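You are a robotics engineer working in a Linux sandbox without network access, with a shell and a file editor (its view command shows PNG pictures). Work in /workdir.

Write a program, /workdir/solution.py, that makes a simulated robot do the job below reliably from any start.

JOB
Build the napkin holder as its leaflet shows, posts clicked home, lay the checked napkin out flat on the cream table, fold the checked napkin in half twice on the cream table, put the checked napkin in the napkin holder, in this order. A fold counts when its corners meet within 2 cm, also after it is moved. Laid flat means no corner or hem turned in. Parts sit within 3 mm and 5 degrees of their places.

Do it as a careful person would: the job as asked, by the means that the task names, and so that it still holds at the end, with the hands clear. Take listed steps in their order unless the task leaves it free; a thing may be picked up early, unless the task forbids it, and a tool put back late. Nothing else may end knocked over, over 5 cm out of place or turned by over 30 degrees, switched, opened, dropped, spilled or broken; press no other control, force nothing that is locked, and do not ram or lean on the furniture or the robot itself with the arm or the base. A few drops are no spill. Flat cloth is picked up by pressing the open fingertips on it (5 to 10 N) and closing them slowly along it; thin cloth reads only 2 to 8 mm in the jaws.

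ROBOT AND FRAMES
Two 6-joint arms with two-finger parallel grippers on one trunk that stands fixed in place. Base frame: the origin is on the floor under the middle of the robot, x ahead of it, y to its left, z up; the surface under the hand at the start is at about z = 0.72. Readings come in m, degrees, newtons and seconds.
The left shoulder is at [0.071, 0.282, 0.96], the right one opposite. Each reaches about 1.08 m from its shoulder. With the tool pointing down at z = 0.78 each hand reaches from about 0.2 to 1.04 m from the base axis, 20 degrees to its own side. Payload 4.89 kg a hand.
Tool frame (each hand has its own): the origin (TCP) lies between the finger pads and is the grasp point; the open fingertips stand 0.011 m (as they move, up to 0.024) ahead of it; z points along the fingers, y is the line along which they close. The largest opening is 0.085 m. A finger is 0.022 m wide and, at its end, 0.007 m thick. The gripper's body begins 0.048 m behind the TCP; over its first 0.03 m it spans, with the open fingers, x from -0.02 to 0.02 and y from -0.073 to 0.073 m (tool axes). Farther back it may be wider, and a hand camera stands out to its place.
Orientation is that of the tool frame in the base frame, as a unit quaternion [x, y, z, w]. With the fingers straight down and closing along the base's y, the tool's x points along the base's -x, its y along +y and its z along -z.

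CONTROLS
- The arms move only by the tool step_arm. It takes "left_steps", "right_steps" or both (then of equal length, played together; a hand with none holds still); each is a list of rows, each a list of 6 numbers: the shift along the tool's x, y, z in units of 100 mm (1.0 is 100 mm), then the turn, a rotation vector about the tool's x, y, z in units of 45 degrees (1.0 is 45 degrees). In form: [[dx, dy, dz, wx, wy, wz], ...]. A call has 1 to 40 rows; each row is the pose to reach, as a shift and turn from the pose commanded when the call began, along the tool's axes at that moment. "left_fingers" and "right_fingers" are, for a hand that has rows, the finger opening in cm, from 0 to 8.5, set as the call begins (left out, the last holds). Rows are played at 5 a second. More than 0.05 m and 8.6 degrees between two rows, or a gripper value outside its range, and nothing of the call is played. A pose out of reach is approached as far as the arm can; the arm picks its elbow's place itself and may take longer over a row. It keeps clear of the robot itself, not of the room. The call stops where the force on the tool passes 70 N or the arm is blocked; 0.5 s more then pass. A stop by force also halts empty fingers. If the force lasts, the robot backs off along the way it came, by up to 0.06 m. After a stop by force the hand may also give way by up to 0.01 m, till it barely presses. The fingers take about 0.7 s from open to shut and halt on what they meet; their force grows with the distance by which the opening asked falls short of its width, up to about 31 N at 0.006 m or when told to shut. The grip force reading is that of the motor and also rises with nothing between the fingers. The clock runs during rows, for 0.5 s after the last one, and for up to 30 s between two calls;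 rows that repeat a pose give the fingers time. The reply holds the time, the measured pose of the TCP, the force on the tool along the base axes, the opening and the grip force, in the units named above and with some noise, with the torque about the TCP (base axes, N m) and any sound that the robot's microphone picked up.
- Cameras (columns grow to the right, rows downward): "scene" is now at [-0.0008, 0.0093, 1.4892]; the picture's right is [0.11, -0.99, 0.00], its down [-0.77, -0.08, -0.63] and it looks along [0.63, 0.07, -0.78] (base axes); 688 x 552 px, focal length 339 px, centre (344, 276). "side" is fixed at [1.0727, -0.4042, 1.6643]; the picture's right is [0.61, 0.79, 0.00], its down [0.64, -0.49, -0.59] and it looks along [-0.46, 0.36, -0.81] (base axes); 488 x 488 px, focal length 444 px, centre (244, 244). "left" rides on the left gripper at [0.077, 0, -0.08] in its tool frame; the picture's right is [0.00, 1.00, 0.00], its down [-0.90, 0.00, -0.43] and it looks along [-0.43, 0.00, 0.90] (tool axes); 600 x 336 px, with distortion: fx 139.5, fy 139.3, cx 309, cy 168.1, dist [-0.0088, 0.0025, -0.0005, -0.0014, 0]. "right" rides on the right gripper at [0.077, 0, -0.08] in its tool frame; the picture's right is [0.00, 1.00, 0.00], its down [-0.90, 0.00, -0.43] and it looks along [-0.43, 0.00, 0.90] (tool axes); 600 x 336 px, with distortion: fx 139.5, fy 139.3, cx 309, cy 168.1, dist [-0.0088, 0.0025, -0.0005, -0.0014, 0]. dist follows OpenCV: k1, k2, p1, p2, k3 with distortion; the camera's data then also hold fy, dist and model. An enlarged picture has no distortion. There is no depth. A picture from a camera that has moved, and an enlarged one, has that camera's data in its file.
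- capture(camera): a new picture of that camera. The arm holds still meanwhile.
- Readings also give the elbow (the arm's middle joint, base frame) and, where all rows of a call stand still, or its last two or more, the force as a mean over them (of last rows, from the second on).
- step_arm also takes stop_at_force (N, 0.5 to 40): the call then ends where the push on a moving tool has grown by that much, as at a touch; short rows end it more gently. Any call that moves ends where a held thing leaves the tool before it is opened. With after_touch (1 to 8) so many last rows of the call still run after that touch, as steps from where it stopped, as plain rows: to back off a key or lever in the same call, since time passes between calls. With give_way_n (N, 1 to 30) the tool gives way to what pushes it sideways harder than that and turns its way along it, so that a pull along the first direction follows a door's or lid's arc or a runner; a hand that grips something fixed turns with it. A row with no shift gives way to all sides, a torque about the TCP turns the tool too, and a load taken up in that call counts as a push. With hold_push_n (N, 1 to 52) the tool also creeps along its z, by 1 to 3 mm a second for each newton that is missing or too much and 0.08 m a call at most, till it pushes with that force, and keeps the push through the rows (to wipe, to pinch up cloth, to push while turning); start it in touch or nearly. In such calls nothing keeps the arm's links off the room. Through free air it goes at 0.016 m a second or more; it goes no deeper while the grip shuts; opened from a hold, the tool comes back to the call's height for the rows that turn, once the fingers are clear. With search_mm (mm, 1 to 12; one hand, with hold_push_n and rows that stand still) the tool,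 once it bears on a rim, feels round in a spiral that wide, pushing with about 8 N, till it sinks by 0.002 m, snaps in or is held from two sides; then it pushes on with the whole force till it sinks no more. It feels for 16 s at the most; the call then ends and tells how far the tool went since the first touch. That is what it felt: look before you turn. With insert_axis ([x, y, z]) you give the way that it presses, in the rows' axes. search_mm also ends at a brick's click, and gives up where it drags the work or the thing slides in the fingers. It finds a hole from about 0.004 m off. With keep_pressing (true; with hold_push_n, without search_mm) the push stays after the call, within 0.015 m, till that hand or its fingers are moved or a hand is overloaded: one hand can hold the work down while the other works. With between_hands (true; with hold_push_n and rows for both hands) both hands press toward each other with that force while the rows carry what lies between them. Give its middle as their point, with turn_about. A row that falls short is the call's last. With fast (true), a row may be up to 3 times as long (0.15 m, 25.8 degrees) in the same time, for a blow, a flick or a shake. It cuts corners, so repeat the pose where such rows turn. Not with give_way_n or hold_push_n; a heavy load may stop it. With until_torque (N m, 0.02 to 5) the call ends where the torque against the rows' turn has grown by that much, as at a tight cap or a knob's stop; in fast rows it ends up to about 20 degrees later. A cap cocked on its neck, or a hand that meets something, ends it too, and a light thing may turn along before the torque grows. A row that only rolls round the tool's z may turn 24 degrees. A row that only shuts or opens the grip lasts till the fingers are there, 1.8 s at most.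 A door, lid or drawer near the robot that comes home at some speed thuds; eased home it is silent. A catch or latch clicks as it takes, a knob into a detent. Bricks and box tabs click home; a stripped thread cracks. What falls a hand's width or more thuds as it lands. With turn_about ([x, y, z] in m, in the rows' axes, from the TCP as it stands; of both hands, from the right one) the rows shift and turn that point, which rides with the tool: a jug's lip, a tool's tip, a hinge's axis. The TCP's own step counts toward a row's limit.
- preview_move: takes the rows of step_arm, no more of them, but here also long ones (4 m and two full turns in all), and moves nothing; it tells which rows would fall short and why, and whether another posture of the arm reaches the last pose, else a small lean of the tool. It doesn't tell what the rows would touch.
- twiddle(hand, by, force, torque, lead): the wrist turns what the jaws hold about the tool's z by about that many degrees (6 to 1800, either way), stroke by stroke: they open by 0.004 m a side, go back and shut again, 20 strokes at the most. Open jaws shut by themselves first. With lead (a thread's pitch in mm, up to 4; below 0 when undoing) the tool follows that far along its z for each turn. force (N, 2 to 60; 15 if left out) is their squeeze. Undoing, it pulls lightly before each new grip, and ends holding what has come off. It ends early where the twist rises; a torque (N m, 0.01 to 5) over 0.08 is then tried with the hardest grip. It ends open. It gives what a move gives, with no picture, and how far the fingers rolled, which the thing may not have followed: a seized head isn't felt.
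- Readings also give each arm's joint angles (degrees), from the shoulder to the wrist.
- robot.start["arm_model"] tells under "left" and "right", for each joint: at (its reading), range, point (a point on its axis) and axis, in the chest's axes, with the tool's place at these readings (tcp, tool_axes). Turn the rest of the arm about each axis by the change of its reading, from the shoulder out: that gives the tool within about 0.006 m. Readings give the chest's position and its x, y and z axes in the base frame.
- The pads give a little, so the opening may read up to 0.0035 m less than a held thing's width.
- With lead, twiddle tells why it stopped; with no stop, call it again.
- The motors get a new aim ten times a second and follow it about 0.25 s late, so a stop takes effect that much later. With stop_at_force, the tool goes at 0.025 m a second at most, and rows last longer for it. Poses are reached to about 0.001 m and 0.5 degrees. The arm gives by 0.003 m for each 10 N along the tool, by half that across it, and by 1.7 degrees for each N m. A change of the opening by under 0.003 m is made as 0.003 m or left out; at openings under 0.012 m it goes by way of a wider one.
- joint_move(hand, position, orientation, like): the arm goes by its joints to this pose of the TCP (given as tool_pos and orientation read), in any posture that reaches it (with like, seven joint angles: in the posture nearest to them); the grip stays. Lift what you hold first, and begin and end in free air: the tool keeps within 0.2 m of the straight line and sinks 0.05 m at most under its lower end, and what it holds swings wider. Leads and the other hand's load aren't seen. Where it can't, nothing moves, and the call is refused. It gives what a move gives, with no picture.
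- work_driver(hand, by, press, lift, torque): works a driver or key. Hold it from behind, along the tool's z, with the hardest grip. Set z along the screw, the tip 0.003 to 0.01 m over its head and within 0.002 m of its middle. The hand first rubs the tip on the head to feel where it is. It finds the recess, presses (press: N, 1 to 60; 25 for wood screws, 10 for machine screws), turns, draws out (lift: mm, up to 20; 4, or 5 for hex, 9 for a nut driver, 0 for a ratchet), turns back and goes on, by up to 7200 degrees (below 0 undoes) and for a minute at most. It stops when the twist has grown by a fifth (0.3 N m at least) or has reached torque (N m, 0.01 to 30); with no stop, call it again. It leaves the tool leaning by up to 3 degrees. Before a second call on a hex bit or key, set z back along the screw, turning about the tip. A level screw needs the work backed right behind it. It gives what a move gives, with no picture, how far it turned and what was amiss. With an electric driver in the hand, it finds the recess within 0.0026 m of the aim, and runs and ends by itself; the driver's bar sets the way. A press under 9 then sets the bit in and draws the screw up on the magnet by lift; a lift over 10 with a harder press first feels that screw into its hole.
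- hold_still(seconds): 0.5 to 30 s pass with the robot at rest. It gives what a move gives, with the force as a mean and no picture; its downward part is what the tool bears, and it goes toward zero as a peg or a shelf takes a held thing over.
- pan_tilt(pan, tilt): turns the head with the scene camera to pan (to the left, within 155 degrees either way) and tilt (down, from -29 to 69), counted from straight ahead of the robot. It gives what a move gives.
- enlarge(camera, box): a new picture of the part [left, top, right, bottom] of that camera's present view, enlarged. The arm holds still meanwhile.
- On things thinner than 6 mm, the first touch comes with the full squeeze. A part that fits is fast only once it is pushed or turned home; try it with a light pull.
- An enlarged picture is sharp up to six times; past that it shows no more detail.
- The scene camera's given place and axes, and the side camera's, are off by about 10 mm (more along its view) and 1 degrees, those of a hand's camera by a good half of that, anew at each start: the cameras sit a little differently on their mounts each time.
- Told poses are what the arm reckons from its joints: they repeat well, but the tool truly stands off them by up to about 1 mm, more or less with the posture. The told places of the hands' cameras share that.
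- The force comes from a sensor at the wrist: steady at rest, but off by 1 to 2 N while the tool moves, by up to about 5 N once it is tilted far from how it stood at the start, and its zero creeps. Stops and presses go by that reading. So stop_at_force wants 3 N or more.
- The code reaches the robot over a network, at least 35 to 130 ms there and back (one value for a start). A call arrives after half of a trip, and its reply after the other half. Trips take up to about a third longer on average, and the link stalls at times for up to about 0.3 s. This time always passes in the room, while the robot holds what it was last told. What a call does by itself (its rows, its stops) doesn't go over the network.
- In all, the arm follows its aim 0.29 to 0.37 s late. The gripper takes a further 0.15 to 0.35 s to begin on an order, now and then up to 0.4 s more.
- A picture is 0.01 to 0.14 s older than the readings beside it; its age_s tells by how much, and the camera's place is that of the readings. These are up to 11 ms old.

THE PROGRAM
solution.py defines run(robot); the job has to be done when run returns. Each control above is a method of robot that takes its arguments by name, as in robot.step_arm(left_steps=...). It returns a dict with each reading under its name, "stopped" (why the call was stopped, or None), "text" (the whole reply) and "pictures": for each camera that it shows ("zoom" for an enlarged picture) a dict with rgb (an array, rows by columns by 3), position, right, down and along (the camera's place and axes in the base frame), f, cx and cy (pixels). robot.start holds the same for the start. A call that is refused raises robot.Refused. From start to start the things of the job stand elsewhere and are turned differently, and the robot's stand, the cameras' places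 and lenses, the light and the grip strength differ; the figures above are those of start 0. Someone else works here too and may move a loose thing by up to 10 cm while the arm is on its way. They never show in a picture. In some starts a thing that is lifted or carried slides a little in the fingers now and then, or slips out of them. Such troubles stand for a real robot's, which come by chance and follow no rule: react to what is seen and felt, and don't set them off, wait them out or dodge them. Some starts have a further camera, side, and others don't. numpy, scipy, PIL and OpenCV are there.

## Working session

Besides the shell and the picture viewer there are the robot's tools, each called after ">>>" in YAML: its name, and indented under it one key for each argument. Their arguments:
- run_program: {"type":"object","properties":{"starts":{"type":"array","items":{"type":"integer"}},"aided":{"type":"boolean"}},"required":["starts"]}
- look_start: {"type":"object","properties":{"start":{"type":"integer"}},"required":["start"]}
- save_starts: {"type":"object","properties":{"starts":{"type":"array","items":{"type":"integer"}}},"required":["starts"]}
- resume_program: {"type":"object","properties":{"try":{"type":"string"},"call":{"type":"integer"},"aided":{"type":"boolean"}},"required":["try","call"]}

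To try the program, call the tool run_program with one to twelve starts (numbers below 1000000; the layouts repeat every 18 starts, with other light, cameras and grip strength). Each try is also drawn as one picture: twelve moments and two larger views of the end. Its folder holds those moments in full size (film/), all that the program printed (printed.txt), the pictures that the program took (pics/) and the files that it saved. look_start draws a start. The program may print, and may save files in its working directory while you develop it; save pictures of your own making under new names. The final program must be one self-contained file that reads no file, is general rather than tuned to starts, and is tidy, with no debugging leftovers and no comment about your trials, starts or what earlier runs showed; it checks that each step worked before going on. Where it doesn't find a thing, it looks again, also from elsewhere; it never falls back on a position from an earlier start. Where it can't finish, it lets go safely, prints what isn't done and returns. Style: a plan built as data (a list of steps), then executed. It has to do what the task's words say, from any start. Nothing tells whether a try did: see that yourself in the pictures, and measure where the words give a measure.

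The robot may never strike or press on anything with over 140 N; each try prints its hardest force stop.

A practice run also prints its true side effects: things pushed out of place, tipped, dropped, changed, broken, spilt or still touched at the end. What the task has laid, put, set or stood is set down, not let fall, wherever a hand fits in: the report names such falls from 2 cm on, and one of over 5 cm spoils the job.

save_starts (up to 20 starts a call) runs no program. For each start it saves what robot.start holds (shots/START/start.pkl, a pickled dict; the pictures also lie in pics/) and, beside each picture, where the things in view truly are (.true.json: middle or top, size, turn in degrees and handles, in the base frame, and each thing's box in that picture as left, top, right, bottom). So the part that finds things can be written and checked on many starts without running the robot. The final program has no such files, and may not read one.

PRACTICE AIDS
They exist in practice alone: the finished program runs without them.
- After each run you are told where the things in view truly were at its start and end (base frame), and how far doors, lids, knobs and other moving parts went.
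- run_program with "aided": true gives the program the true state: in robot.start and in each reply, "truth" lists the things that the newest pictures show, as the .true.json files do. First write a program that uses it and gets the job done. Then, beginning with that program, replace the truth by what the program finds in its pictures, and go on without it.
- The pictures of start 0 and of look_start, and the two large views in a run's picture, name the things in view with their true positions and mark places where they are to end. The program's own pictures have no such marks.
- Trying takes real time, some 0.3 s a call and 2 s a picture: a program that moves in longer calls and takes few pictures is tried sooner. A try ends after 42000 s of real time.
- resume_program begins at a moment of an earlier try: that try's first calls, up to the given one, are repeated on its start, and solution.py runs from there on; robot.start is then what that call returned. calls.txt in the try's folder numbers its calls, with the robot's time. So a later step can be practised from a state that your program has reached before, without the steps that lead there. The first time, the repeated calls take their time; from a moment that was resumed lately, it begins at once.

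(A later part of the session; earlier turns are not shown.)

```bash
cd /workdir; cat mock.py
```

```text
"""offline kinematic mock of the cloth stage, for all layouts"""
import sys,os,pickle,time,traceback
sys.path.insert(0,'/workdir'); import lib
os.chdir('/workdir/tmp/mock')
g=lib.load('core','eye','fit','find','outline','bench','build','hands','room','flat','fold','dev','main'); globals().update(g); g['DETAIL']=False
BASES={0:(.67,.046),1:(.79,.045),2:(.84,.045),3:(.69,.045),4:(.59,-.355),5:(.74,-.005),6:(.64,-.105),7:(.44,-.105),8:(.69,-.055),9:(.49,.145),10:(.84,-.305),11:(.84,-.205),13:(.89,.045),14:(.59,-.455),15:(.84,-.055),16:(.54,-.005)}
class Robot:
    class Refused(Exception): pass
    def __init__(s,n):
        s.start=pickle.load(open(f'/workdir/shots/{n}/start.pkl','rb')); s.base=vec(*BASES[n],TABLE); s.holder=s.base.copy()
        s.T={h:pose(s.start[h+'_tool_pos'],Rotation.from_quat(s.start[h+'_orientation']).as_matrix()) for h in HANDS}; s.o={h:.085 for h in HANDS}; s.t=0
        s.mount={h:np.linalg.inv(s.T[h])@camera_frame(s.start['pictures'][h]) for h in HANDS}
        s.cloth=(s.base+(0,.4,0),20,.17,.13,0); s.bad=[]; s.minapart=1
    def reply(s,**k):
        r=dict(t=s.t,text='',stopped=None,**k)
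        for h in HANDS: r.update({h+'_tool_pos':s.T[h][:3,3].copy(),h+'_orientation':Rotation.from_matrix(s.T[h][:3,:3]).as_quat(),h+'_opening':s.o[h],h+'_ft_force':[0,0,0],h+'_gripper_force':0})
        return r
    def step_arm(s,**k):
        T0={h:s.T[h].copy() for h in HANDS}; n=max(len(k.get(h+'_steps',[])) for h in HANDS)
        for i in range(n):
            for h in HANDS:
                if h+'_steps' not in k: continue
                r=np.array(k[h+'_steps'][i]); T=T0[h]@pose(r[:3]/10,rotation(r[3:]*np.pi/4)); d,a=gap_between(s.T[h],T)
                if d>.05 or a>8.6: s.bad.append(('row',h,round(d,3),round(a,1)))
                s.T[h]=T; m=s.bench.rig.arms[h].margin(T)
                if m<2: s.bad.append((s.stage,h,T[:3,3].round(2).tolist(),round(m)))
                else:
                    b=hand_balls(round(s.o[h],3)).copy(); b[:,:3]=apply(T,b[:,:3]); rr=room_around(b,s.bench.blocks()[1:])
                    if rr<0.001: s.bad.append((s.stage,h,'room',T[:3,3].round(2).tolist(),round(rr,3)))
            if all(s.bench.rig.arms[h].solve(s.T[h]) is not None for h in HANDS):
                a=apart(s.bench,s.T)
                if a<0.0: s.bad.append((s.stage,'apart',round(a,3)))
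            if k.get('stop_at_force')==3 and 'left_steps' in k and norm((s.T['left']-s.T['right'])[:3,3])>(.39 if s.cloth[3]<.1 else .26): break
        for h in HANDS:
            if h+'_fingers' in k: s.o[h]=max(k[h+'_fingers']/100,.002)
        s.t+=n/5+.6
        return s.reply()
    def enlarge(s,camera,box):
        C=s.T[camera]@s.mount[camera]; l,t,r,b=box; z=min(600/(r-l),332/(b-t)); f=139.5*z; cx=300-((l+r)/2-309)*z; cy=166-((t+b)/2-168)*z
        u,v=np.meshgrid(np.arange(600)+.5,np.arange(332)+.5); d=np.dstack([(u-cx)/f,(v-cy)/f,np.ones_like(u)])@C[:3,:3].T
        P=C[:3,3]+d*((TABLE-C[2,3])/np.minimum(d[...,2],-1e-3))[...,None]; Q=P-s.base
        im=np.zeros((332,600,3))+(90,60,30); im[(Q[...,0]>-.245)&(Q[...,0]<.435)&(Q[...,1]<.66)]=(220,200,170)
        im[(Q[...,0]>.15)&(Q[...,1]<.05)&(Q[...,1]>-.4)]=(200,200,205); im[(abs(Q[...,1]+.77)<.13)&(abs(Q[...,0])<.1)]=(200,60,50)
        im[np.abs(P-s.bench.holder[:3,3])[...,:2].max(-1)<.127]=(80,75,72)
        c,yaw,a,b,cut=s.cloth; L=(P-c)@turn(UP,yaw); m=(abs(L[...,0])<a/2+.003)&(abs(L[...,1])<b/2+.003)&(L[...,0]+L[...,1]<(a+b)/2+.01-cut)
        im[m]=(70,110,170); im[m&((abs(wrap(L[...,0],.083))<.003)|(abs(wrap(L[...,1],.083))<.003))&(np.abs(L[...,:2]).max(-1)<.162)&(np.abs(L[...,:2]).min(-1)<.12)]=(205,200,215)
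        return s.reply(pictures={'zoom':dict(rgb=im.astype(np.uint8),position=C[:3,3],right=C[:3,0],down=C[:3,1],along=C[:3,2],f=f,cx=cx,cy=cy)})
def test(n):
    r=Robot(n); b=r.bench=Bench(r); B=r.base; open('log.txt','w'); said=[]
    g['note']=lambda *a: said.append(' '.join(map(str,a))) if a[0] in('plan','TROUBLE') else None
    g['dbg']=g['dbg_cloth']=lambda *a:None
    b.holder=pose(B+UP*.012-AHEAD*(.09 if B[0]>.78 else 0)); b.fitted={s:(POST if s[0]=='post' else SLAT) for s in SEATS}; b.back=B[0]+.147
    b.table=np.array([B+vec(x,y,0) for x,y in((-.245,-1.2),(.32,-1.2),(.32,.66),(-.245,.66))]); b.napkin=r.cloth[0]
    for e in b.eyes.values(): e.white=np.log(vec(232,212,182))-np.log(vec(232,212,182)).mean()
    g['check_holder']=lambda *a:None
    def pull(bench,seat,shift): bench.holder=shifted(bench.holder,shift)
    g['pull_holder']=pull
    def wrapf(name,before,after):
        o=ORIG.setdefault(name,g[name])
        def w(*a):
            r.stage=name; before(*a); x=o(*a); after(*a); r.stage='after '+name; return x
        g[name]=w
    nop=lambda *a:None; r.k=0; r.next=None
    def sp(bench,nap,plan):
        sh=plan.grasp.shape; w=heading(plan.way); r.k+=sh is SQUARE
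        r.cloth=(plan.centre,w,.42,.07,0) if sh is CONE else (plan.centre+plan.way*.1,w-45,.328,.328,.33) if sh is TRIANGLE else (plan.centre,w+2,.328,.328,.1*(r.k==1))
    def fo(bench,nap,plan,*a): r.next=plan and (plan.centre,heading(plan.way),.156,.331 if bench.folds==0 else .156,0)
    def st(*a): r.next=(at_height(b.holder[:3,3],TABLE),0,.16,.16,0)
    def rel(*a):
        if r.next: r.cloth,r.next=r.next,None
    wrapf('spread_out',nop,sp); wrapf('fold',fo,nop); wrapf('put_away',st,nop); wrapf('release',nop,rel)
    r.stage='start'; t=time.time()
    try:
        for h in HANDS: b.park(h)
        for step in PLAN[9:]: g[step.action.__name__](b)
        res='ok'
    except Trouble as e: res=f'{step.name}: {e}'
    seen={}
    for x in r.bad: seen.setdefault(x[:3] if x[2]=='room' else x[:2],x)
    print(n,BASES[n],res,'spot',None if b.spot is None else b.spot[:2].round(2),'holder',b.holder[:2,3].round(2),'t',round(r.t),'cpu',round(time.time()-t),len(r.bad),list(seen.values())[:5],''.join('\n      '+x for x in said[-int(os.environ.get('N',6)):]),flush=True)
ORIG={}
if 'V' in os.environ: g['FINE']=eval(os.environ['V'])
for n in map(int,sys.argv[1:]) if sys.argv[1:] else BASES: test(n)
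```

```bash
cd /workdir; cat src/build.py | sed -n 1,513p | head -c 29000
```

```text
# ---------------------------------------------------------------- looking the work over

def locate_plate(bench):
    """Search the table for the plate from high above."""
    bench.take_over("right")
    for y, tilt in ((-0.2, 10), (-0.35, 25), (0.0, 25), (-0.3, -10), (-0.6, 10), (0.1, 0)):
        bench.travel("right", pose(vec(0.5, y, 1.2), facing(0, tilt)), fingers=0.085)
        view = bench.eyes["right"].look()
        view.white = table_white(view)
        holder = find_plate(view)
        if holder is not None:
            known = np.eye(4) if bench.holder is None else bench.holder
            bench.holder = nearest_alike(holder, known, SYMMETRIES[POST])
            return
    raise Trouble("the base does not show")


def nearest_alike(frame, model, symmetries):
    return max((frame @ symmetry for symmetry in symmetries), key=lambda alike: np.sum(alike[:3, :3] * model[:3, :3]))


def calibrate(bench, hand):
    """Work out how the hand's camera really sits, from several views of the plate."""
    eye, views, middle = bench.eyes[hand], [], bench.holder[:3, 3]
    out, eye.white = heading(middle - bench.rig.arms[hand].root), None
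    for yaw, distance in ((80, 0.36), (0, 0.42), (-80, 0.36), (0, 0.27)):
        if bench.viewpoint(hand, middle, distance, out + yaw) is not None:
            views.append(bench.view(hand, area(middle, 0.17, 0.02), distance, out + yaw))
    if len(views) < 3:
        raise Trouble(f"the {hand} camera can't get near the base")

    def fit(guess):
        values, share = fit_edges(views, PLATE, lambda v: (slid(guess, v[6:]), jolted(np.eye(4), v)),
                                  [0.005] * 3 + [0.7] * 3 + [0.01, 0.01, 2],
                                  (0.02, 0.016, 0.012, 0.008, 0.005, 0.003, 0.002, 0.001, 0.001))
        note('calib', hand, len(views), values * 1000, share)
        return jolted(np.eye(4), values), slid(guess, values[6:]), share

    trim, holder, share = best_around(fit, bench.holder, 0.018)
    if share < 0.65:
        raise Trouble(f"the {hand} camera's views of the base disagree")
    eye.trim, bench.holder = trim, holder


def get_bearings(bench):
    rig = bench.rig
    rig.follow({hand: [shifted(rig.tool(hand), UP * max(0, 1.1 - rig.place(hand)[2]))] for hand in HANDS})
    locate_plate(bench)
    bench.back = bench.holder[0, 3] + SLAB.half[0] + 0.02
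    for hand in HANDS:
        calibrate(bench, hand)
    bench.view("right", area(bench.holder[:3, 3] + vec(-0.08, 0.05, 0), 0.01), 0.55)
    view = bench.eyes["right"].look()
    bench.table = find_table(view, bench.holder)
    plan = Plan(bench.holder[:3, 3], 0.7, 0.005, TABLE + 0.02)
    heap = plan.places(np.argwhere(ndimage.binary_opening(plan.draw(view, colour_maps(view)["napkin"]) > 0.5)))
    heap = heap[inside(bench.table, heap) > 0]
    if len(heap):
        bench.napkin = at_height((heap.min(0) + heap.max(0)) / 2, TABLE)
        bench.heap = block(bench.napkin, np.ptp(heap, axis=0) / 2 + (0, 0, 0.07))
    note('table', bench.table, 'heap', bench.heap and (bench.heap[0][:3, 3], bench.heap[1]))
    take_stock(bench)


def track_holder(bench, views, span=0.006, held=()):
    """Fit the holder anew in views that show enough of it; tells whether it is about where it was thought to be."""
    whole, others = holder_shape(frozenset(bench.fitted)), [(part.shape, part.frame) for part in bench.loose] + list(held)

    def fit(guess):
        values, share = fit_edges(views, whole, lambda v: (shifted(slid(guess, v), UP * v[3]), None),
                                  (0.005, 0.005, 1.5, 0.0005), np.geomspace(span, 0.001, 5), others)
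        return slid(guess, values), share

    holder, share = best_around(fit, bench.holder, span)
    note('holder', (holder - bench.holder)[:2, 3] * 1000, round(heading(holder[:3, 0]), 1), round(share, 2))
    dbg(views[-1], 'holder', (whole, holder), *held)
    if share > 0.5:
        bench.holder = holder
    return share > 0.5


def holder_box(bench):
    return apply(bench.holder, SLAB.corners + SIGNS * (0.02, 0.02, 0.025) + UP * 0.025)


def check_holder(bench, hand=None):
    """Look at the holder from above, and search for it if it has been moved."""
    for _ in range(2):
        view = bench.view(hand or bench.nearer_hand(bench.holder[:3, 3]), holder_box(bench), 0.36)
        if track_holder(bench, [view], 0.02):
            return view
        locate_plate(bench)
    raise Trouble("the holder does not show clearly")


@functools.cache
def holder_shape(seats):
    boxes = list(PLATE.boxes)
    for seat in seats:
        frame, shape = SEATS[seat], POST if seat[0] == "post" else SLAT
        boxes += list(np.c_[apply(frame, shape.boxes[:, :3]), shape.boxes[:, 3:] @ np.abs(frame[:3, :3]).T])
    return Shape(boxes)


def take_stock(bench):
    """Find the holder and all loose parts anew, from as many places as it takes."""
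    bench.loose = []
    check_holder(bench, "right")
    missing = {shape: 4 - list(bench.fitted.values()).count(shape) for shape in (POST, SLAT)}
    looks = [((-0.04, -0.11), 0.5), ((-0.04, -0.3), 0.36), ((-0.1, 0.1), 0.36), ((-0.14, -0.15), 0.3), ((0, 0), 0.3),
             ((0.1, -0.3), 0.3), ((-0.1, -0.5), 0.36), ((-0.05, 0.35), 0.36)]
    for k, (offset, distance) in enumerate(looks):
        middle = bench.holder[:3, 3] + vec(*offset, 0)
        hand = "right" if bench.viewpoint("right", middle, distance) is not None else "left"
        view = bench.view(hand, middle + SIGNS * (0.46 * distance, 0.7 * distance, 0), distance)
        for shape in (SLAT, POST):
            if missing[shape]:
                for frame, share in find_parts(view, shape, bench.supports(middle, 0.8 * distance, 0.004), missing[shape], bench.things()):
                    if share > 0.55 or k >= 4:
                        bench.loose.append(Part(shape, frame))
                        missing[shape] -= 1
        dbg(view, 'stock', *bench.things())
        if not any(missing.values()):
            break
    bench.back = max([bench.back] + [apply(part.frame, part.shape.corners)[:, 0].max() + 0.02 for part in bench.loose])
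    note('stock', k, [(p.place.round(3).tolist()) for p in bench.loose])


# ---------------------------------------------------------------- handling the parts

def gap_between(first, second):
    """Distance and angle between two frames."""
    return norm((first - second)[:3, 3]), np.degrees(Rotation.from_matrix(first[:3, :3].T @ second[:3, :3]).magnitude())


def sight_part(bench, view, part):
    """The part's frame in a close view, if it is about where it was."""
    shape, others = part.shape, bench.things(skip=part)
    found = find_parts(view, shape, bench.supports(part.place, 0.03, 0.002), 1, others)
    found += [fit_flat([view], shape, guess, others=others) for guess in (part.frame, part.frame @ END_FOR_END)]
    frame, share = max(found, key=lambda fit: fit[1])
    note('sight', [round(f[1], 2) for f in found])
    dbg(view, 'pick', (shape, frame))
    if share < 0.55:
        raise Trouble("the part is no longer where it was")
    return frame


def close_on(bench, hand, grip, tool):
    """Lower the open fingers to that pose and shut them."""
    rig = bench.rig
    rig.move(hand, shifted(tool, UP * 0.04), fingers=grip.width + PLAY, rest=3)
    if rig.move(hand, tool, speed=0.06, stop_at_force=8)["stopped"]:
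        rig.nudge(hand, UP * 0.06)
        raise Trouble("the fingers met something on their way to the part")
    rig.stay(hand, fingers=0)
    if not gripping(rig, hand, grip):
        let_go(bench, hand, grip)
        raise Trouble("the fingers did not shut on the part")


def gripping(rig, hand, grip):
    return grip.width - 0.005 < rig.opening(hand) < grip.width + 0.003


def let_go(bench, hand, grip):
    bench.rig.stay(hand, 3, fingers=grip.width + PLAY)
    bench.load = None
    bench.rig.nudge(hand, UP * 0.06, speed=0.12)


def pick(bench, part, hand, grip, tool):
    """Look at the part once more and take it, unless it lies so differently that the grip has to be chosen anew."""
    bench.take_over(hand)
    bench.travel(hand, backed(tool, part.shape), fingers=0.085)
    view = bench.eyes[hand].look(apply(part.frame, part.shape.corners + SIGNS * 0.018))
    expected = tool @ np.linalg.inv(grip.frame)
    part.frame = nearest_alike(sight_part(bench, view, part), expected, SYMMETRIES[part.shape])
    distance, angle = gap_between(part.frame, expected)
    note('pick', hand, round(distance * 1000, 1), round(angle, 1))
    if distance > 0.008 or angle > 8:
        return False
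    close_on(bench, hand, grip, part.frame @ grip.frame)
    bench.load = Load(part, hand, grip, apply(np.linalg.inv(bench.rig.tool(hand)), part.place))
    bench.loose.remove(part)
    bench.rig.nudge(hand, UP * 0.048, speed=0.1)
    check_load(bench)
    return True


def check_load(bench):
    """Make sure that the part is still in the fingers, and measure how it sits there."""
    load, tool = bench.load, bench.rig.tool(bench.load.hand)
    if not gripping(bench.rig, load.hand, load.grip):
        raise Trouble("the part has slipped in or out of the fingers")
    view = bench.eyes[load.hand].look(apply(tool @ load.frame, load.shape.corners + SIGNS * 0.012))

    # A slat is seen along its length, which tells no more than its place across the fingers.
    leeway = (0.003, 0.001, 0.003, 0.3, 2, 0.3) if load.shape is POST else (1e-5, 0.001, 1e-5, 0.01, 0.01, 0.3)

    def fit(x, z, angle):
        def placed(values):
            return (pose(load.frame[:3, 3] + (x, 0, z) + values[:3], rotation(np.radians(values[3:] + (0, angle, 0))))
                    @ pose((0, 0, 0), load.frame[:3, :3]))
        values, share = fit_edges([view], load.shape, lambda v: (tool @ placed(v), None), leeway,
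                                  (0.003, 0.002, 0.001, 0.0006))
        return share, placed(values)

    share, frame = fit(0, 0, 0)
    if share < 0.65 and load.shape is POST:
        shifts = itertools.product((-0.006, 0, 0.006), (-0.003, 0.003, 0.009), (-16, -8, 0, 8, 16))
        share, frame = max([(share + 0.1, frame)] + [fit(*shift) for shift in shifts], key=lambda option: option[0])
    note('held', (frame - load.frame)[:3, 3] * 1000, np.degrees(Rotation.from_matrix(frame[:3, :3] @ load.frame[:3, :3].T).as_rotvec()), round(share, 2))
    dbg(view, 'held', (load.shape, tool @ frame))
    if share > 0.45:
        load.frame = frame
    return tool @ load.frame


def set_down(bench, frame):
    rig, load = bench.rig, bench.load
    bench.travel(load.hand, shifted(load.tool(frame), UP * 0.03), speed=0.14)
    check_load(bench)
    rig.move(load.hand, shifted(load.tool(frame), UP * 0.01), speed=0.1)
    rig.move(load.hand, shifted(load.tool(frame), -UP * 0.012), speed=0.02, stop_at_force=4)
    let_go(bench, load.hand, load.grip)
    bench.loose.append(Part(load.shape, frame))


def enter_post(bench, seat, seated):
    """Lower the post onto its peg, feeling round for it if need be; tells whether it has sunk in."""
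    rig, load, snaps = bench.rig, bench.load, bench.rig.snaps
    rig.move(load.hand, shifted(seated, UP * 0.013), speed=0.05)
    rig.move(load.hand, shifted(seated, -UP * 0.003), speed=0.02, stop_at_force=5)
    note('touch', (rig.tool(load.hand) - seated)[:3, 3] * 1000)
    if rig.place(load.hand)[2] > seated[2, 3] + 0.005:
        rig.stay(load.hand, 5, hold_push_n=12, search_mm=4, insert_axis=(-seated[2, :3]).tolist())
        note('search', (rig.tool(load.hand) - seated)[:3, 3] * 1000)
    rig.nudge(load.hand, -UP * 0.01, speed=0.015, stop_at_force=10)
    if rig.snaps > snaps:
        bench.clicked.add(seat)
    elif check_load(bench)[2, 3] > PLATE_TOP + POST.half[2] + 0.005:
        rig.nudge(load.hand, UP * 0.02, speed=0.06)
        return False
    return True


def enter_slat(bench, seat, seated):
    """Dip one lower corner of the slat into its groove, slide it to the groove's back and side by feel,
    straighten it and lower it; tells whether it is to stay there."""
    rig, hand, frame = bench.rig, bench.load.hand, bench.holder @ SEATS[seat]
    along, across, corner = frame[:3, 0], frame[:3, 1], SLAT.half * (1, -1, -1)
    lever = apply(np.linalg.inv(seated) @ frame, corner)

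    def swung(tool, axis, degrees, shift=0.0):
        pivot = apply(tool, lever)
        return pose(pivot + shift, turn(axis, degrees)) @ shifted(tool, -pivot)

    def feel(shift):
        stopped = rig.nudge(hand, shift, speed=0.008, stop_at_force=4)["stopped"]
        note('feel', bool(stopped), (apply(np.linalg.inv(frame) @ rig.tool(hand), lever) - corner) * 1000)

    ready = swung(swung(seated, along, 12), across, 1.5, UP * 0.04 + 0.0025 * (across - along))
    rig.move(hand, ready, speed=0.05, rest=1)
    rig.move(hand, shifted(ready, -UP * 0.007), speed=0.01, stop_at_force=4)
    feel(along * 0.006)
    rig.move(hand, swung(rig.tool(hand), across, -1.5, -along * 0.0003), speed=0.01)
    feel(-across * 0.007)
    tool = rig.tool(hand)
    rig.move(hand, *[swung(tool, along, -3 * k, (across * 0.0001 - UP * 0.001) * k) for k in range(1, 5)], speed=0.01)
    note('upright', rig.force(hand))
    rig.nudge(hand, -UP * 0.04, speed=0.02, stop_at_force=6)
    note('down', (apply(np.linalg.inv(frame) @ rig.tool(hand), lever) - corner) * 1000)
    # A slat that resists being drawn out again is wedged in both grooves, and pressing its ends frees it.
    return rig.place(hand)[2] < seated[2, 3] + 0.006 or bool(rig.nudge(hand, UP * 0.05, stop_at_force=7)["stopped"])


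def insert(bench, seat, frame):
    """Bring the held part over its seat, look at both once more and put it in."""
    rig, load, hand = bench.rig, bench.load, bench.load.hand
    relative = np.linalg.inv(bench.holder) @ frame
    entry, enter, tries = (0.017, enter_post, 3) if load.shape is POST else (0.05, enter_slat, 1)
    for _ in range(tries):
        bench.travel(hand, shifted(load.tool(bench.holder @ relative), UP * (entry + 0.06)), speed=0.14)
        held = [(load.shape, check_load(bench))]
        views = [bench.eyes[hand].look(holder_box(bench))]
        if not track_holder(bench, views, held=held):
            raise Trouble("the holder is no longer where it was")
        rig.move(hand, shifted(load.tool(bench.holder @ relative), UP * entry), speed=0.1, rest=1)
        held.append((load.shape, check_load(bench)))
        views.append(bench.eyes[hand].look(apply(bench.holder @ SEATS[seat], load.shape.corners + SIGNS * 0.03 - UP * 0.02)))
        track_holder(bench, views, 0.002, held)
        if enter(bench, seat, load.tool(bench.holder @ relative)):
            bench.fitted[seat] = load.shape
            return let_go(bench, hand, load.grip)
    raise Trouble("the part does not go in")


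def press(bench, top, forces, enough):
    """Press on a place with shut fingertips, force by force, till it clicks or is low enough; tells its height."""
    rig, blocks = bench.rig, bench.blocks()
    for tilt, hand in itertools.product((0, 15, 30, 45), sorted(HANDS, key=lambda h: norm(rig.place(h) - top))):
        axes = facing(heading(top - rig.arms[hand].root), tilt)
        tool = pose(top + UP * 0.011 * np.sin(np.radians(tilt)) - axes[:, 2] * TIP, axes)
        if bench.room(hand, shifted(tool, UP * 0.02), 0, blocks) > 0 and rig.arms[hand].margin(shifted(tool, UP * 0.06)) > 8:
            break
    else:
        raise Trouble("no hand reaches the part")
    bench.take_over(hand)
    bench.travel(hand, shifted(tool, UP * 0.035), fingers=0)
    snaps = rig.snaps
    for force in forces:
        rig.move(hand, shifted(tool, -UP * 0.004 * (1 + force / 3)), speed=0.02 if force == 5 else 0.01, stop_at_force=force)
        height = rig.place(hand)[2] - tool[2, 3]
        note('press', round(height * 1000, 1))
        if rig.snaps > snaps or height < enough:
            break
    rig.nudge(hand, UP * 0.04, speed=0.12)
    return height


def press_home(bench, seat):
    """Press a post till it clicks, or a slat at both ends; the fingertips' height tells whether it is home."""
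    if seat in bench.clicked:
        return
    shape, snaps = bench.fitted[seat], bench.rig.snaps
    spots = apply(bench.holder @ SEATS[seat], [(x, 0, shape.half[2]) for x in ((0,) if shape is POST else (0.075, -0.075))])
    if shape is POST:
        heights = [press(bench, spots[0], (5, 25, 35), -0.005)]
    else:
        heights = [press(bench, spot, (5,), 0) for spot in spots]
        for _ in range(4):
            if max(heights) > 0.001:
                high = int(np.argmax(heights))
                heights[high] = press(bench, spots[high], (5, 15, 25), max(0.001, min(heights) - 0.004))
    if min(heights) < -0.005:
        del bench.fitted[seat]
        raise Trouble("the part is not in its seat")
    if shape is POST and bench.rig.snaps > snaps:
        bench.clicked.add(seat)
    elif max(heights) > (0.0007 if shape is POST else 0.002):
        raise Trouble("the part does not go home")


def pull_holder(bench, seat, shift):
    """Slide the holder by the middle of one of its slats."""
    check_holder(bench)
    frame = bench.holder @ SEATS[seat]
    blocks = bench.fixtures()
    cost, hand, grip, tool, _ = best_leg(*[{key: hold for key, hold in holds(bench, SLAT, place, blocks).items() if key[1].centred}
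                                           for place in (frame, shifted(frame, shift))])
    if cost == np.inf:
        raise Trouble("no hand reaches the holder's side")
    bench.take_over(hand)
    bench.travel(hand, shifted(tool, UP * 0.06), fingers=grip.width + PLAY)
    close_on(bench, hand, grip, tool)
    start = bench.rig.place(hand)
    bench.rig.nudge(hand, shift, speed=0.06)
    bench.holder = shifted(bench.holder, at_height(bench.rig.place(hand) - start, 0))
    let_go(bench, hand, grip)
    check_holder(bench)
    press_home(bench, seat)


def free_space(bench, shape, frame, blocks):
    """How far a part in that frame stays from the blocks and from the table's edge."""
    points = apply(frame, shape.hull)
    return room_around(np.insert(points, 3, 0, axis=1), blocks[1:]), inside(bench.table, points).min()


def shoves(bench, part):
    """The pushes, shortest first, that leave the part where a hand can take it, as (hand, tool pose, shift)."""
    shape, blocks = part.shape, bench.blocks(skip=part)
    room, edge = free_space(bench, shape, part.frame, blocks)
    for distance, angle in itertools.product((0.03, 0.06, 0.09, 0.12, 0.15), (0, 180, 8, -8, 172, -172) if shape is SLAT else range(0, 360, 20)):
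        way = direction(heading(part.frame[:3, 0]) + angle)
        track = np.array([free_space(bench, shape, shifted(part.frame, way * s), blocks) for s in np.arange(0.015, distance + 0.01, 0.015)])
        if ((track.min(0) > (min(room, 0) - 0.003, min(edge, 0.02) - 0.01)).all()
                and len(holds(bench, shape, shifted(part.frame, way * distance), blocks)) > 3):
            rear = part.frame[:3, :3] @ (shape.half * np.sign(-way @ part.frame[:3, :3]) * ((1, 0, 0) if shape is SLAT else 1))
            behind = at_height(part.place + (rear if shape is SLAT else way * (rear @ way)) - way * 0.022, TABLE + 0.005)
            for hand, side, tilt in itertools.product(HANDS[::-1], (90, -90, 0, 180), (0, 20, -20)):
                tool = touching(behind, facing(heading(way) + side, tilt))
                if all(bench.room(hand, shifted(tool, shift), 0, blocks) > -0.003
                       for shift in [UP * 0.08, *np.outer(np.arange(0, distance + 0.03, 0.015), way)]):
                    yield hand, tool, way * distance


def shove(bench, parts):
    """Push one of the parts, which lie too close to other things for a grip, into the open."""
    for part in parts:
        for hand, tool, shift in shoves(bench, part):
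            note('shove', hand, part.place, shift)
            bench.take_over(hand)
            bench.travel(hand, shifted(tool, UP * 0.08), fingers=0)
            if not bench.rig.move(hand, tool, speed=0.025, stop_at_force=6)["stopped"]:
                bench.rig.nudge(hand, shift + unit(shift) * 0.015, speed=0.025, stop_at_force=8)
                bench.rig.nudge(hand, -unit(shift) * 0.01)
            bench.rig.nudge(hand, UP * 0.08, speed=0.12)
            return take_stock(bench)
    raise Trouble("no part is in sight that a hand could bring there")


def edge_rests(bench, blocks):
    """Free frames near the holder in which a slat could stand on its edge, the nearest first."""
    holder = bench.holder[:3, 3]
    places = sorted(Plan(holder + LEFT * 0.2, 0.56, 0.03).grid().reshape(-1, 3), key=lambda place: norm(place - holder))
    frames = (resting(SLAT, turn(UP, yaw), place) for place in places if inside(bench.table, place) > 0.04 for yaw in (0, 90))
    return (frame for frame in frames if min(free_space(bench, SLAT, frame, blocks)) > 0.035)


def hand_overs(bench, part):
    """The ways to take a slat that lies flat by its edges, roll it half way and pass it to the other hand, which takes it
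    by its faces, as (the giver's hand and grip, its pick pose and meeting pose, the taker's grip and pose, a rest)."""
    blocks = bench.blocks(skip=part)
    start = holds(bench, SLAT, part.frame, blocks)
    places = [place for place in Plan(vec(0.6, 0, 0), 0.31, 0.1).grid().reshape(-1, 3) if inside(bench.table, place) > 0.12]
    for giver in dict.fromkeys(hand for hand, _ in sorted(start, key=lambda key: start[key][0])):
        taker = other(giver)
        stops = ((frame, holds(bench, SLAT, frame, blocks, [taker])) for frame in edge_rests(bench, blocks))
        rest, end = next(((frame, end) for frame, end in stops if len(end) > 9), (None, {}))
        for height, place in sorted(itertools.product((0.08, 0.15), places), key=lambda spot: 2 * spot[0] + norm(spot[1][:2] - (0.55, 0))):
            frame = pose(place + UP * height, turn(AHEAD, 45 * SIDES[giver]))
            if not end or free_space(bench, SLAT, frame, blocks)[0] < 0.03:
                continue
            gives, takes = ([(cost + known[key][0], key, tool) for key, (cost, tool) in holds(bench, SLAT, frame, blocks, [hand], 0.75).items()
                             if key in known] for hand, known in ((giver, start), (taker, end)))
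            for (_, key, given), (_, (_, grip), taken) in sorted(itertools.product(gives, takes), key=lambda pair: pair[0][0] + pair[1][0]):
                waiting = taken @ pose(-UP * 0.13)
                if (bench.room(taker, waiting, 0.05, blocks) > 0 and bench.room(giver, given @ pose(-UP * 0.13), 0.05, blocks) > 0
                        and min(apart(bench, {giver: given, taker: tool}) for tool in (taken, waiting)) > 0.012):
                    yield key, start[key][1], given, grip, taken, rest


def stand_up(bench, parts):
    """Set one of the slats that have fallen flat on its edge again."""
    rig = bench.rig
    plan = next(((part, *way) for part in parts for way in hand_overs(bench, part)), None)
    if plan is None:
        return shove(bench, parts)
    part, (giver, flat_grip), here, given, grip, taken, rest = plan
    taker = other(giver)
    note('hand over', giver, part.place, given[:3, 3], taken[:3, 3], rest[:3, 3])
    if not pick(bench, part, giver, flat_grip, here):
        return
    bench.travel(giver, given, speed=0.14)
    place = check_load(bench)[:3, 3]
    bench.travel(taker, taken @ pose(-UP * 0.13), fingers=0.05)
    if not rig.move(taker, taken, speed=0.025, stop_at_force=6)["stopped"]:
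        rig.stay(taker, 3, fingers=0)
    passed = gripping(rig, taker, grip)
    if passed:
        bench.load = Load(Part(SLAT, rest), taker, grip, apply(np.linalg.inv(rig.tool(taker)), place))
    free = other(bench.load.hand)
    rig.stay(free, 3, fingers=0.05)
    rig.move(free, rig.tool(free) @ pose(-UP * 0.13), speed=0.12)
    bench.park(free)
    if not passed:
        raise Trouble("the other hand did not get hold of the slat")
    set_down(bench, nearest_alike(rest, holds(bench, SLAT, rest, bench.blocks(), [taker])[taker, grip][1] @ bench.load.frame, SYMMETRIES[SLAT]))


def urgency(bench, part):
    """How soon a slat should be used: close to the plate it gets walled in, in front of it it is in the way."""
    points = apply(np.linalg.inv(bench.holder) @ part.frame, np.linspace(-part.shape.half, part.shape.half, 9) * (1, 0, 0))
    gap = np.abs(points[:, :2]).max(1).min() - SLAB.half[0]
    return (80 * max(0, 0.055 - gap) + 3 * (np.abs(points[:, 1]).min() < 0.15 and points[:, 0].min() < -0.1)) * (part.shape is SLAT)


def fit_part(bench, seat):
    """Carry a part to the seat, with new grips on the way if need be, and press it home."""
    shape = POST if seat[0] == "post" else SLAT
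    check_holder(bench)
    for _ in range(12):
        if seat in bench.fitted:
            return press_home(bench, seat)
        fallen = [part for part in bench.loose if part.shape is shape is SLAT and abs(part.frame[2, 1]) > 0.7]
        if fallen:
            stand_up(bench, fallen)
            continue
        goal = bench.holder @ SEATS[seat]
        ease = min((cost for cost, _ in holds(bench, shape, goal, bench.blocks()).values()), default=np.inf)
        leeway = inside(bench.table, apply(bench.holder, SLAB.corners)).min() - 0.02
        if ease > 1.2 and NEAR_SLAT in bench.fitted and leeway > 0.03:
            pull_holder(bench, NEAR_SLAT, -bench.holder[:3, 0] * min(leeway, 0.15))
            continue
        options = [(route(bench, part, goal), part) for part in bench.loose if part.shape is shape]
        if min((option[0][0] for option in options), default=np.inf) == np.inf:
            shove(bench, [part for _, part in options])
            continue
        (cost, (_, hand, grip, here, there), last), part = min(options, key=lambda option: option[0][0] - urgency(bench, option[1]))
        note('leg', seat, round(cost, 1), last, hand, [(round(np.degrees(np.arccos(-T[2, 2]))), round(swing_and_yaw(T[:3, :3])[1])) for T in (here, there)])
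        if pick(bench, part, hand, grip, here):
            frame = there @ np.linalg.inv(grip.frame)
            insert(bench, seat, frame) if last else set_down(bench, frame)
    raise Trouble("the part does not get there")


def put_back(bench):
    """Free the hand: a part that it still holds goes back to where it was taken."""
    load = bench.load
    if load is not None and bench.rig.opening(load.hand) > 0.005:
        bench.travel(load.hand, shifted(load.tool(load.origin), UP * 0.04), speed=0.15)
        bench.rig.nudge(load.hand, -UP * 0.06, speed=0.02, stop_at_force=4)
        let_go(bench, load.hand, load.grip)
    bench.load = None


def sort_out_parts(bench):
    put_back(bench)
    take_stock(bench)
```

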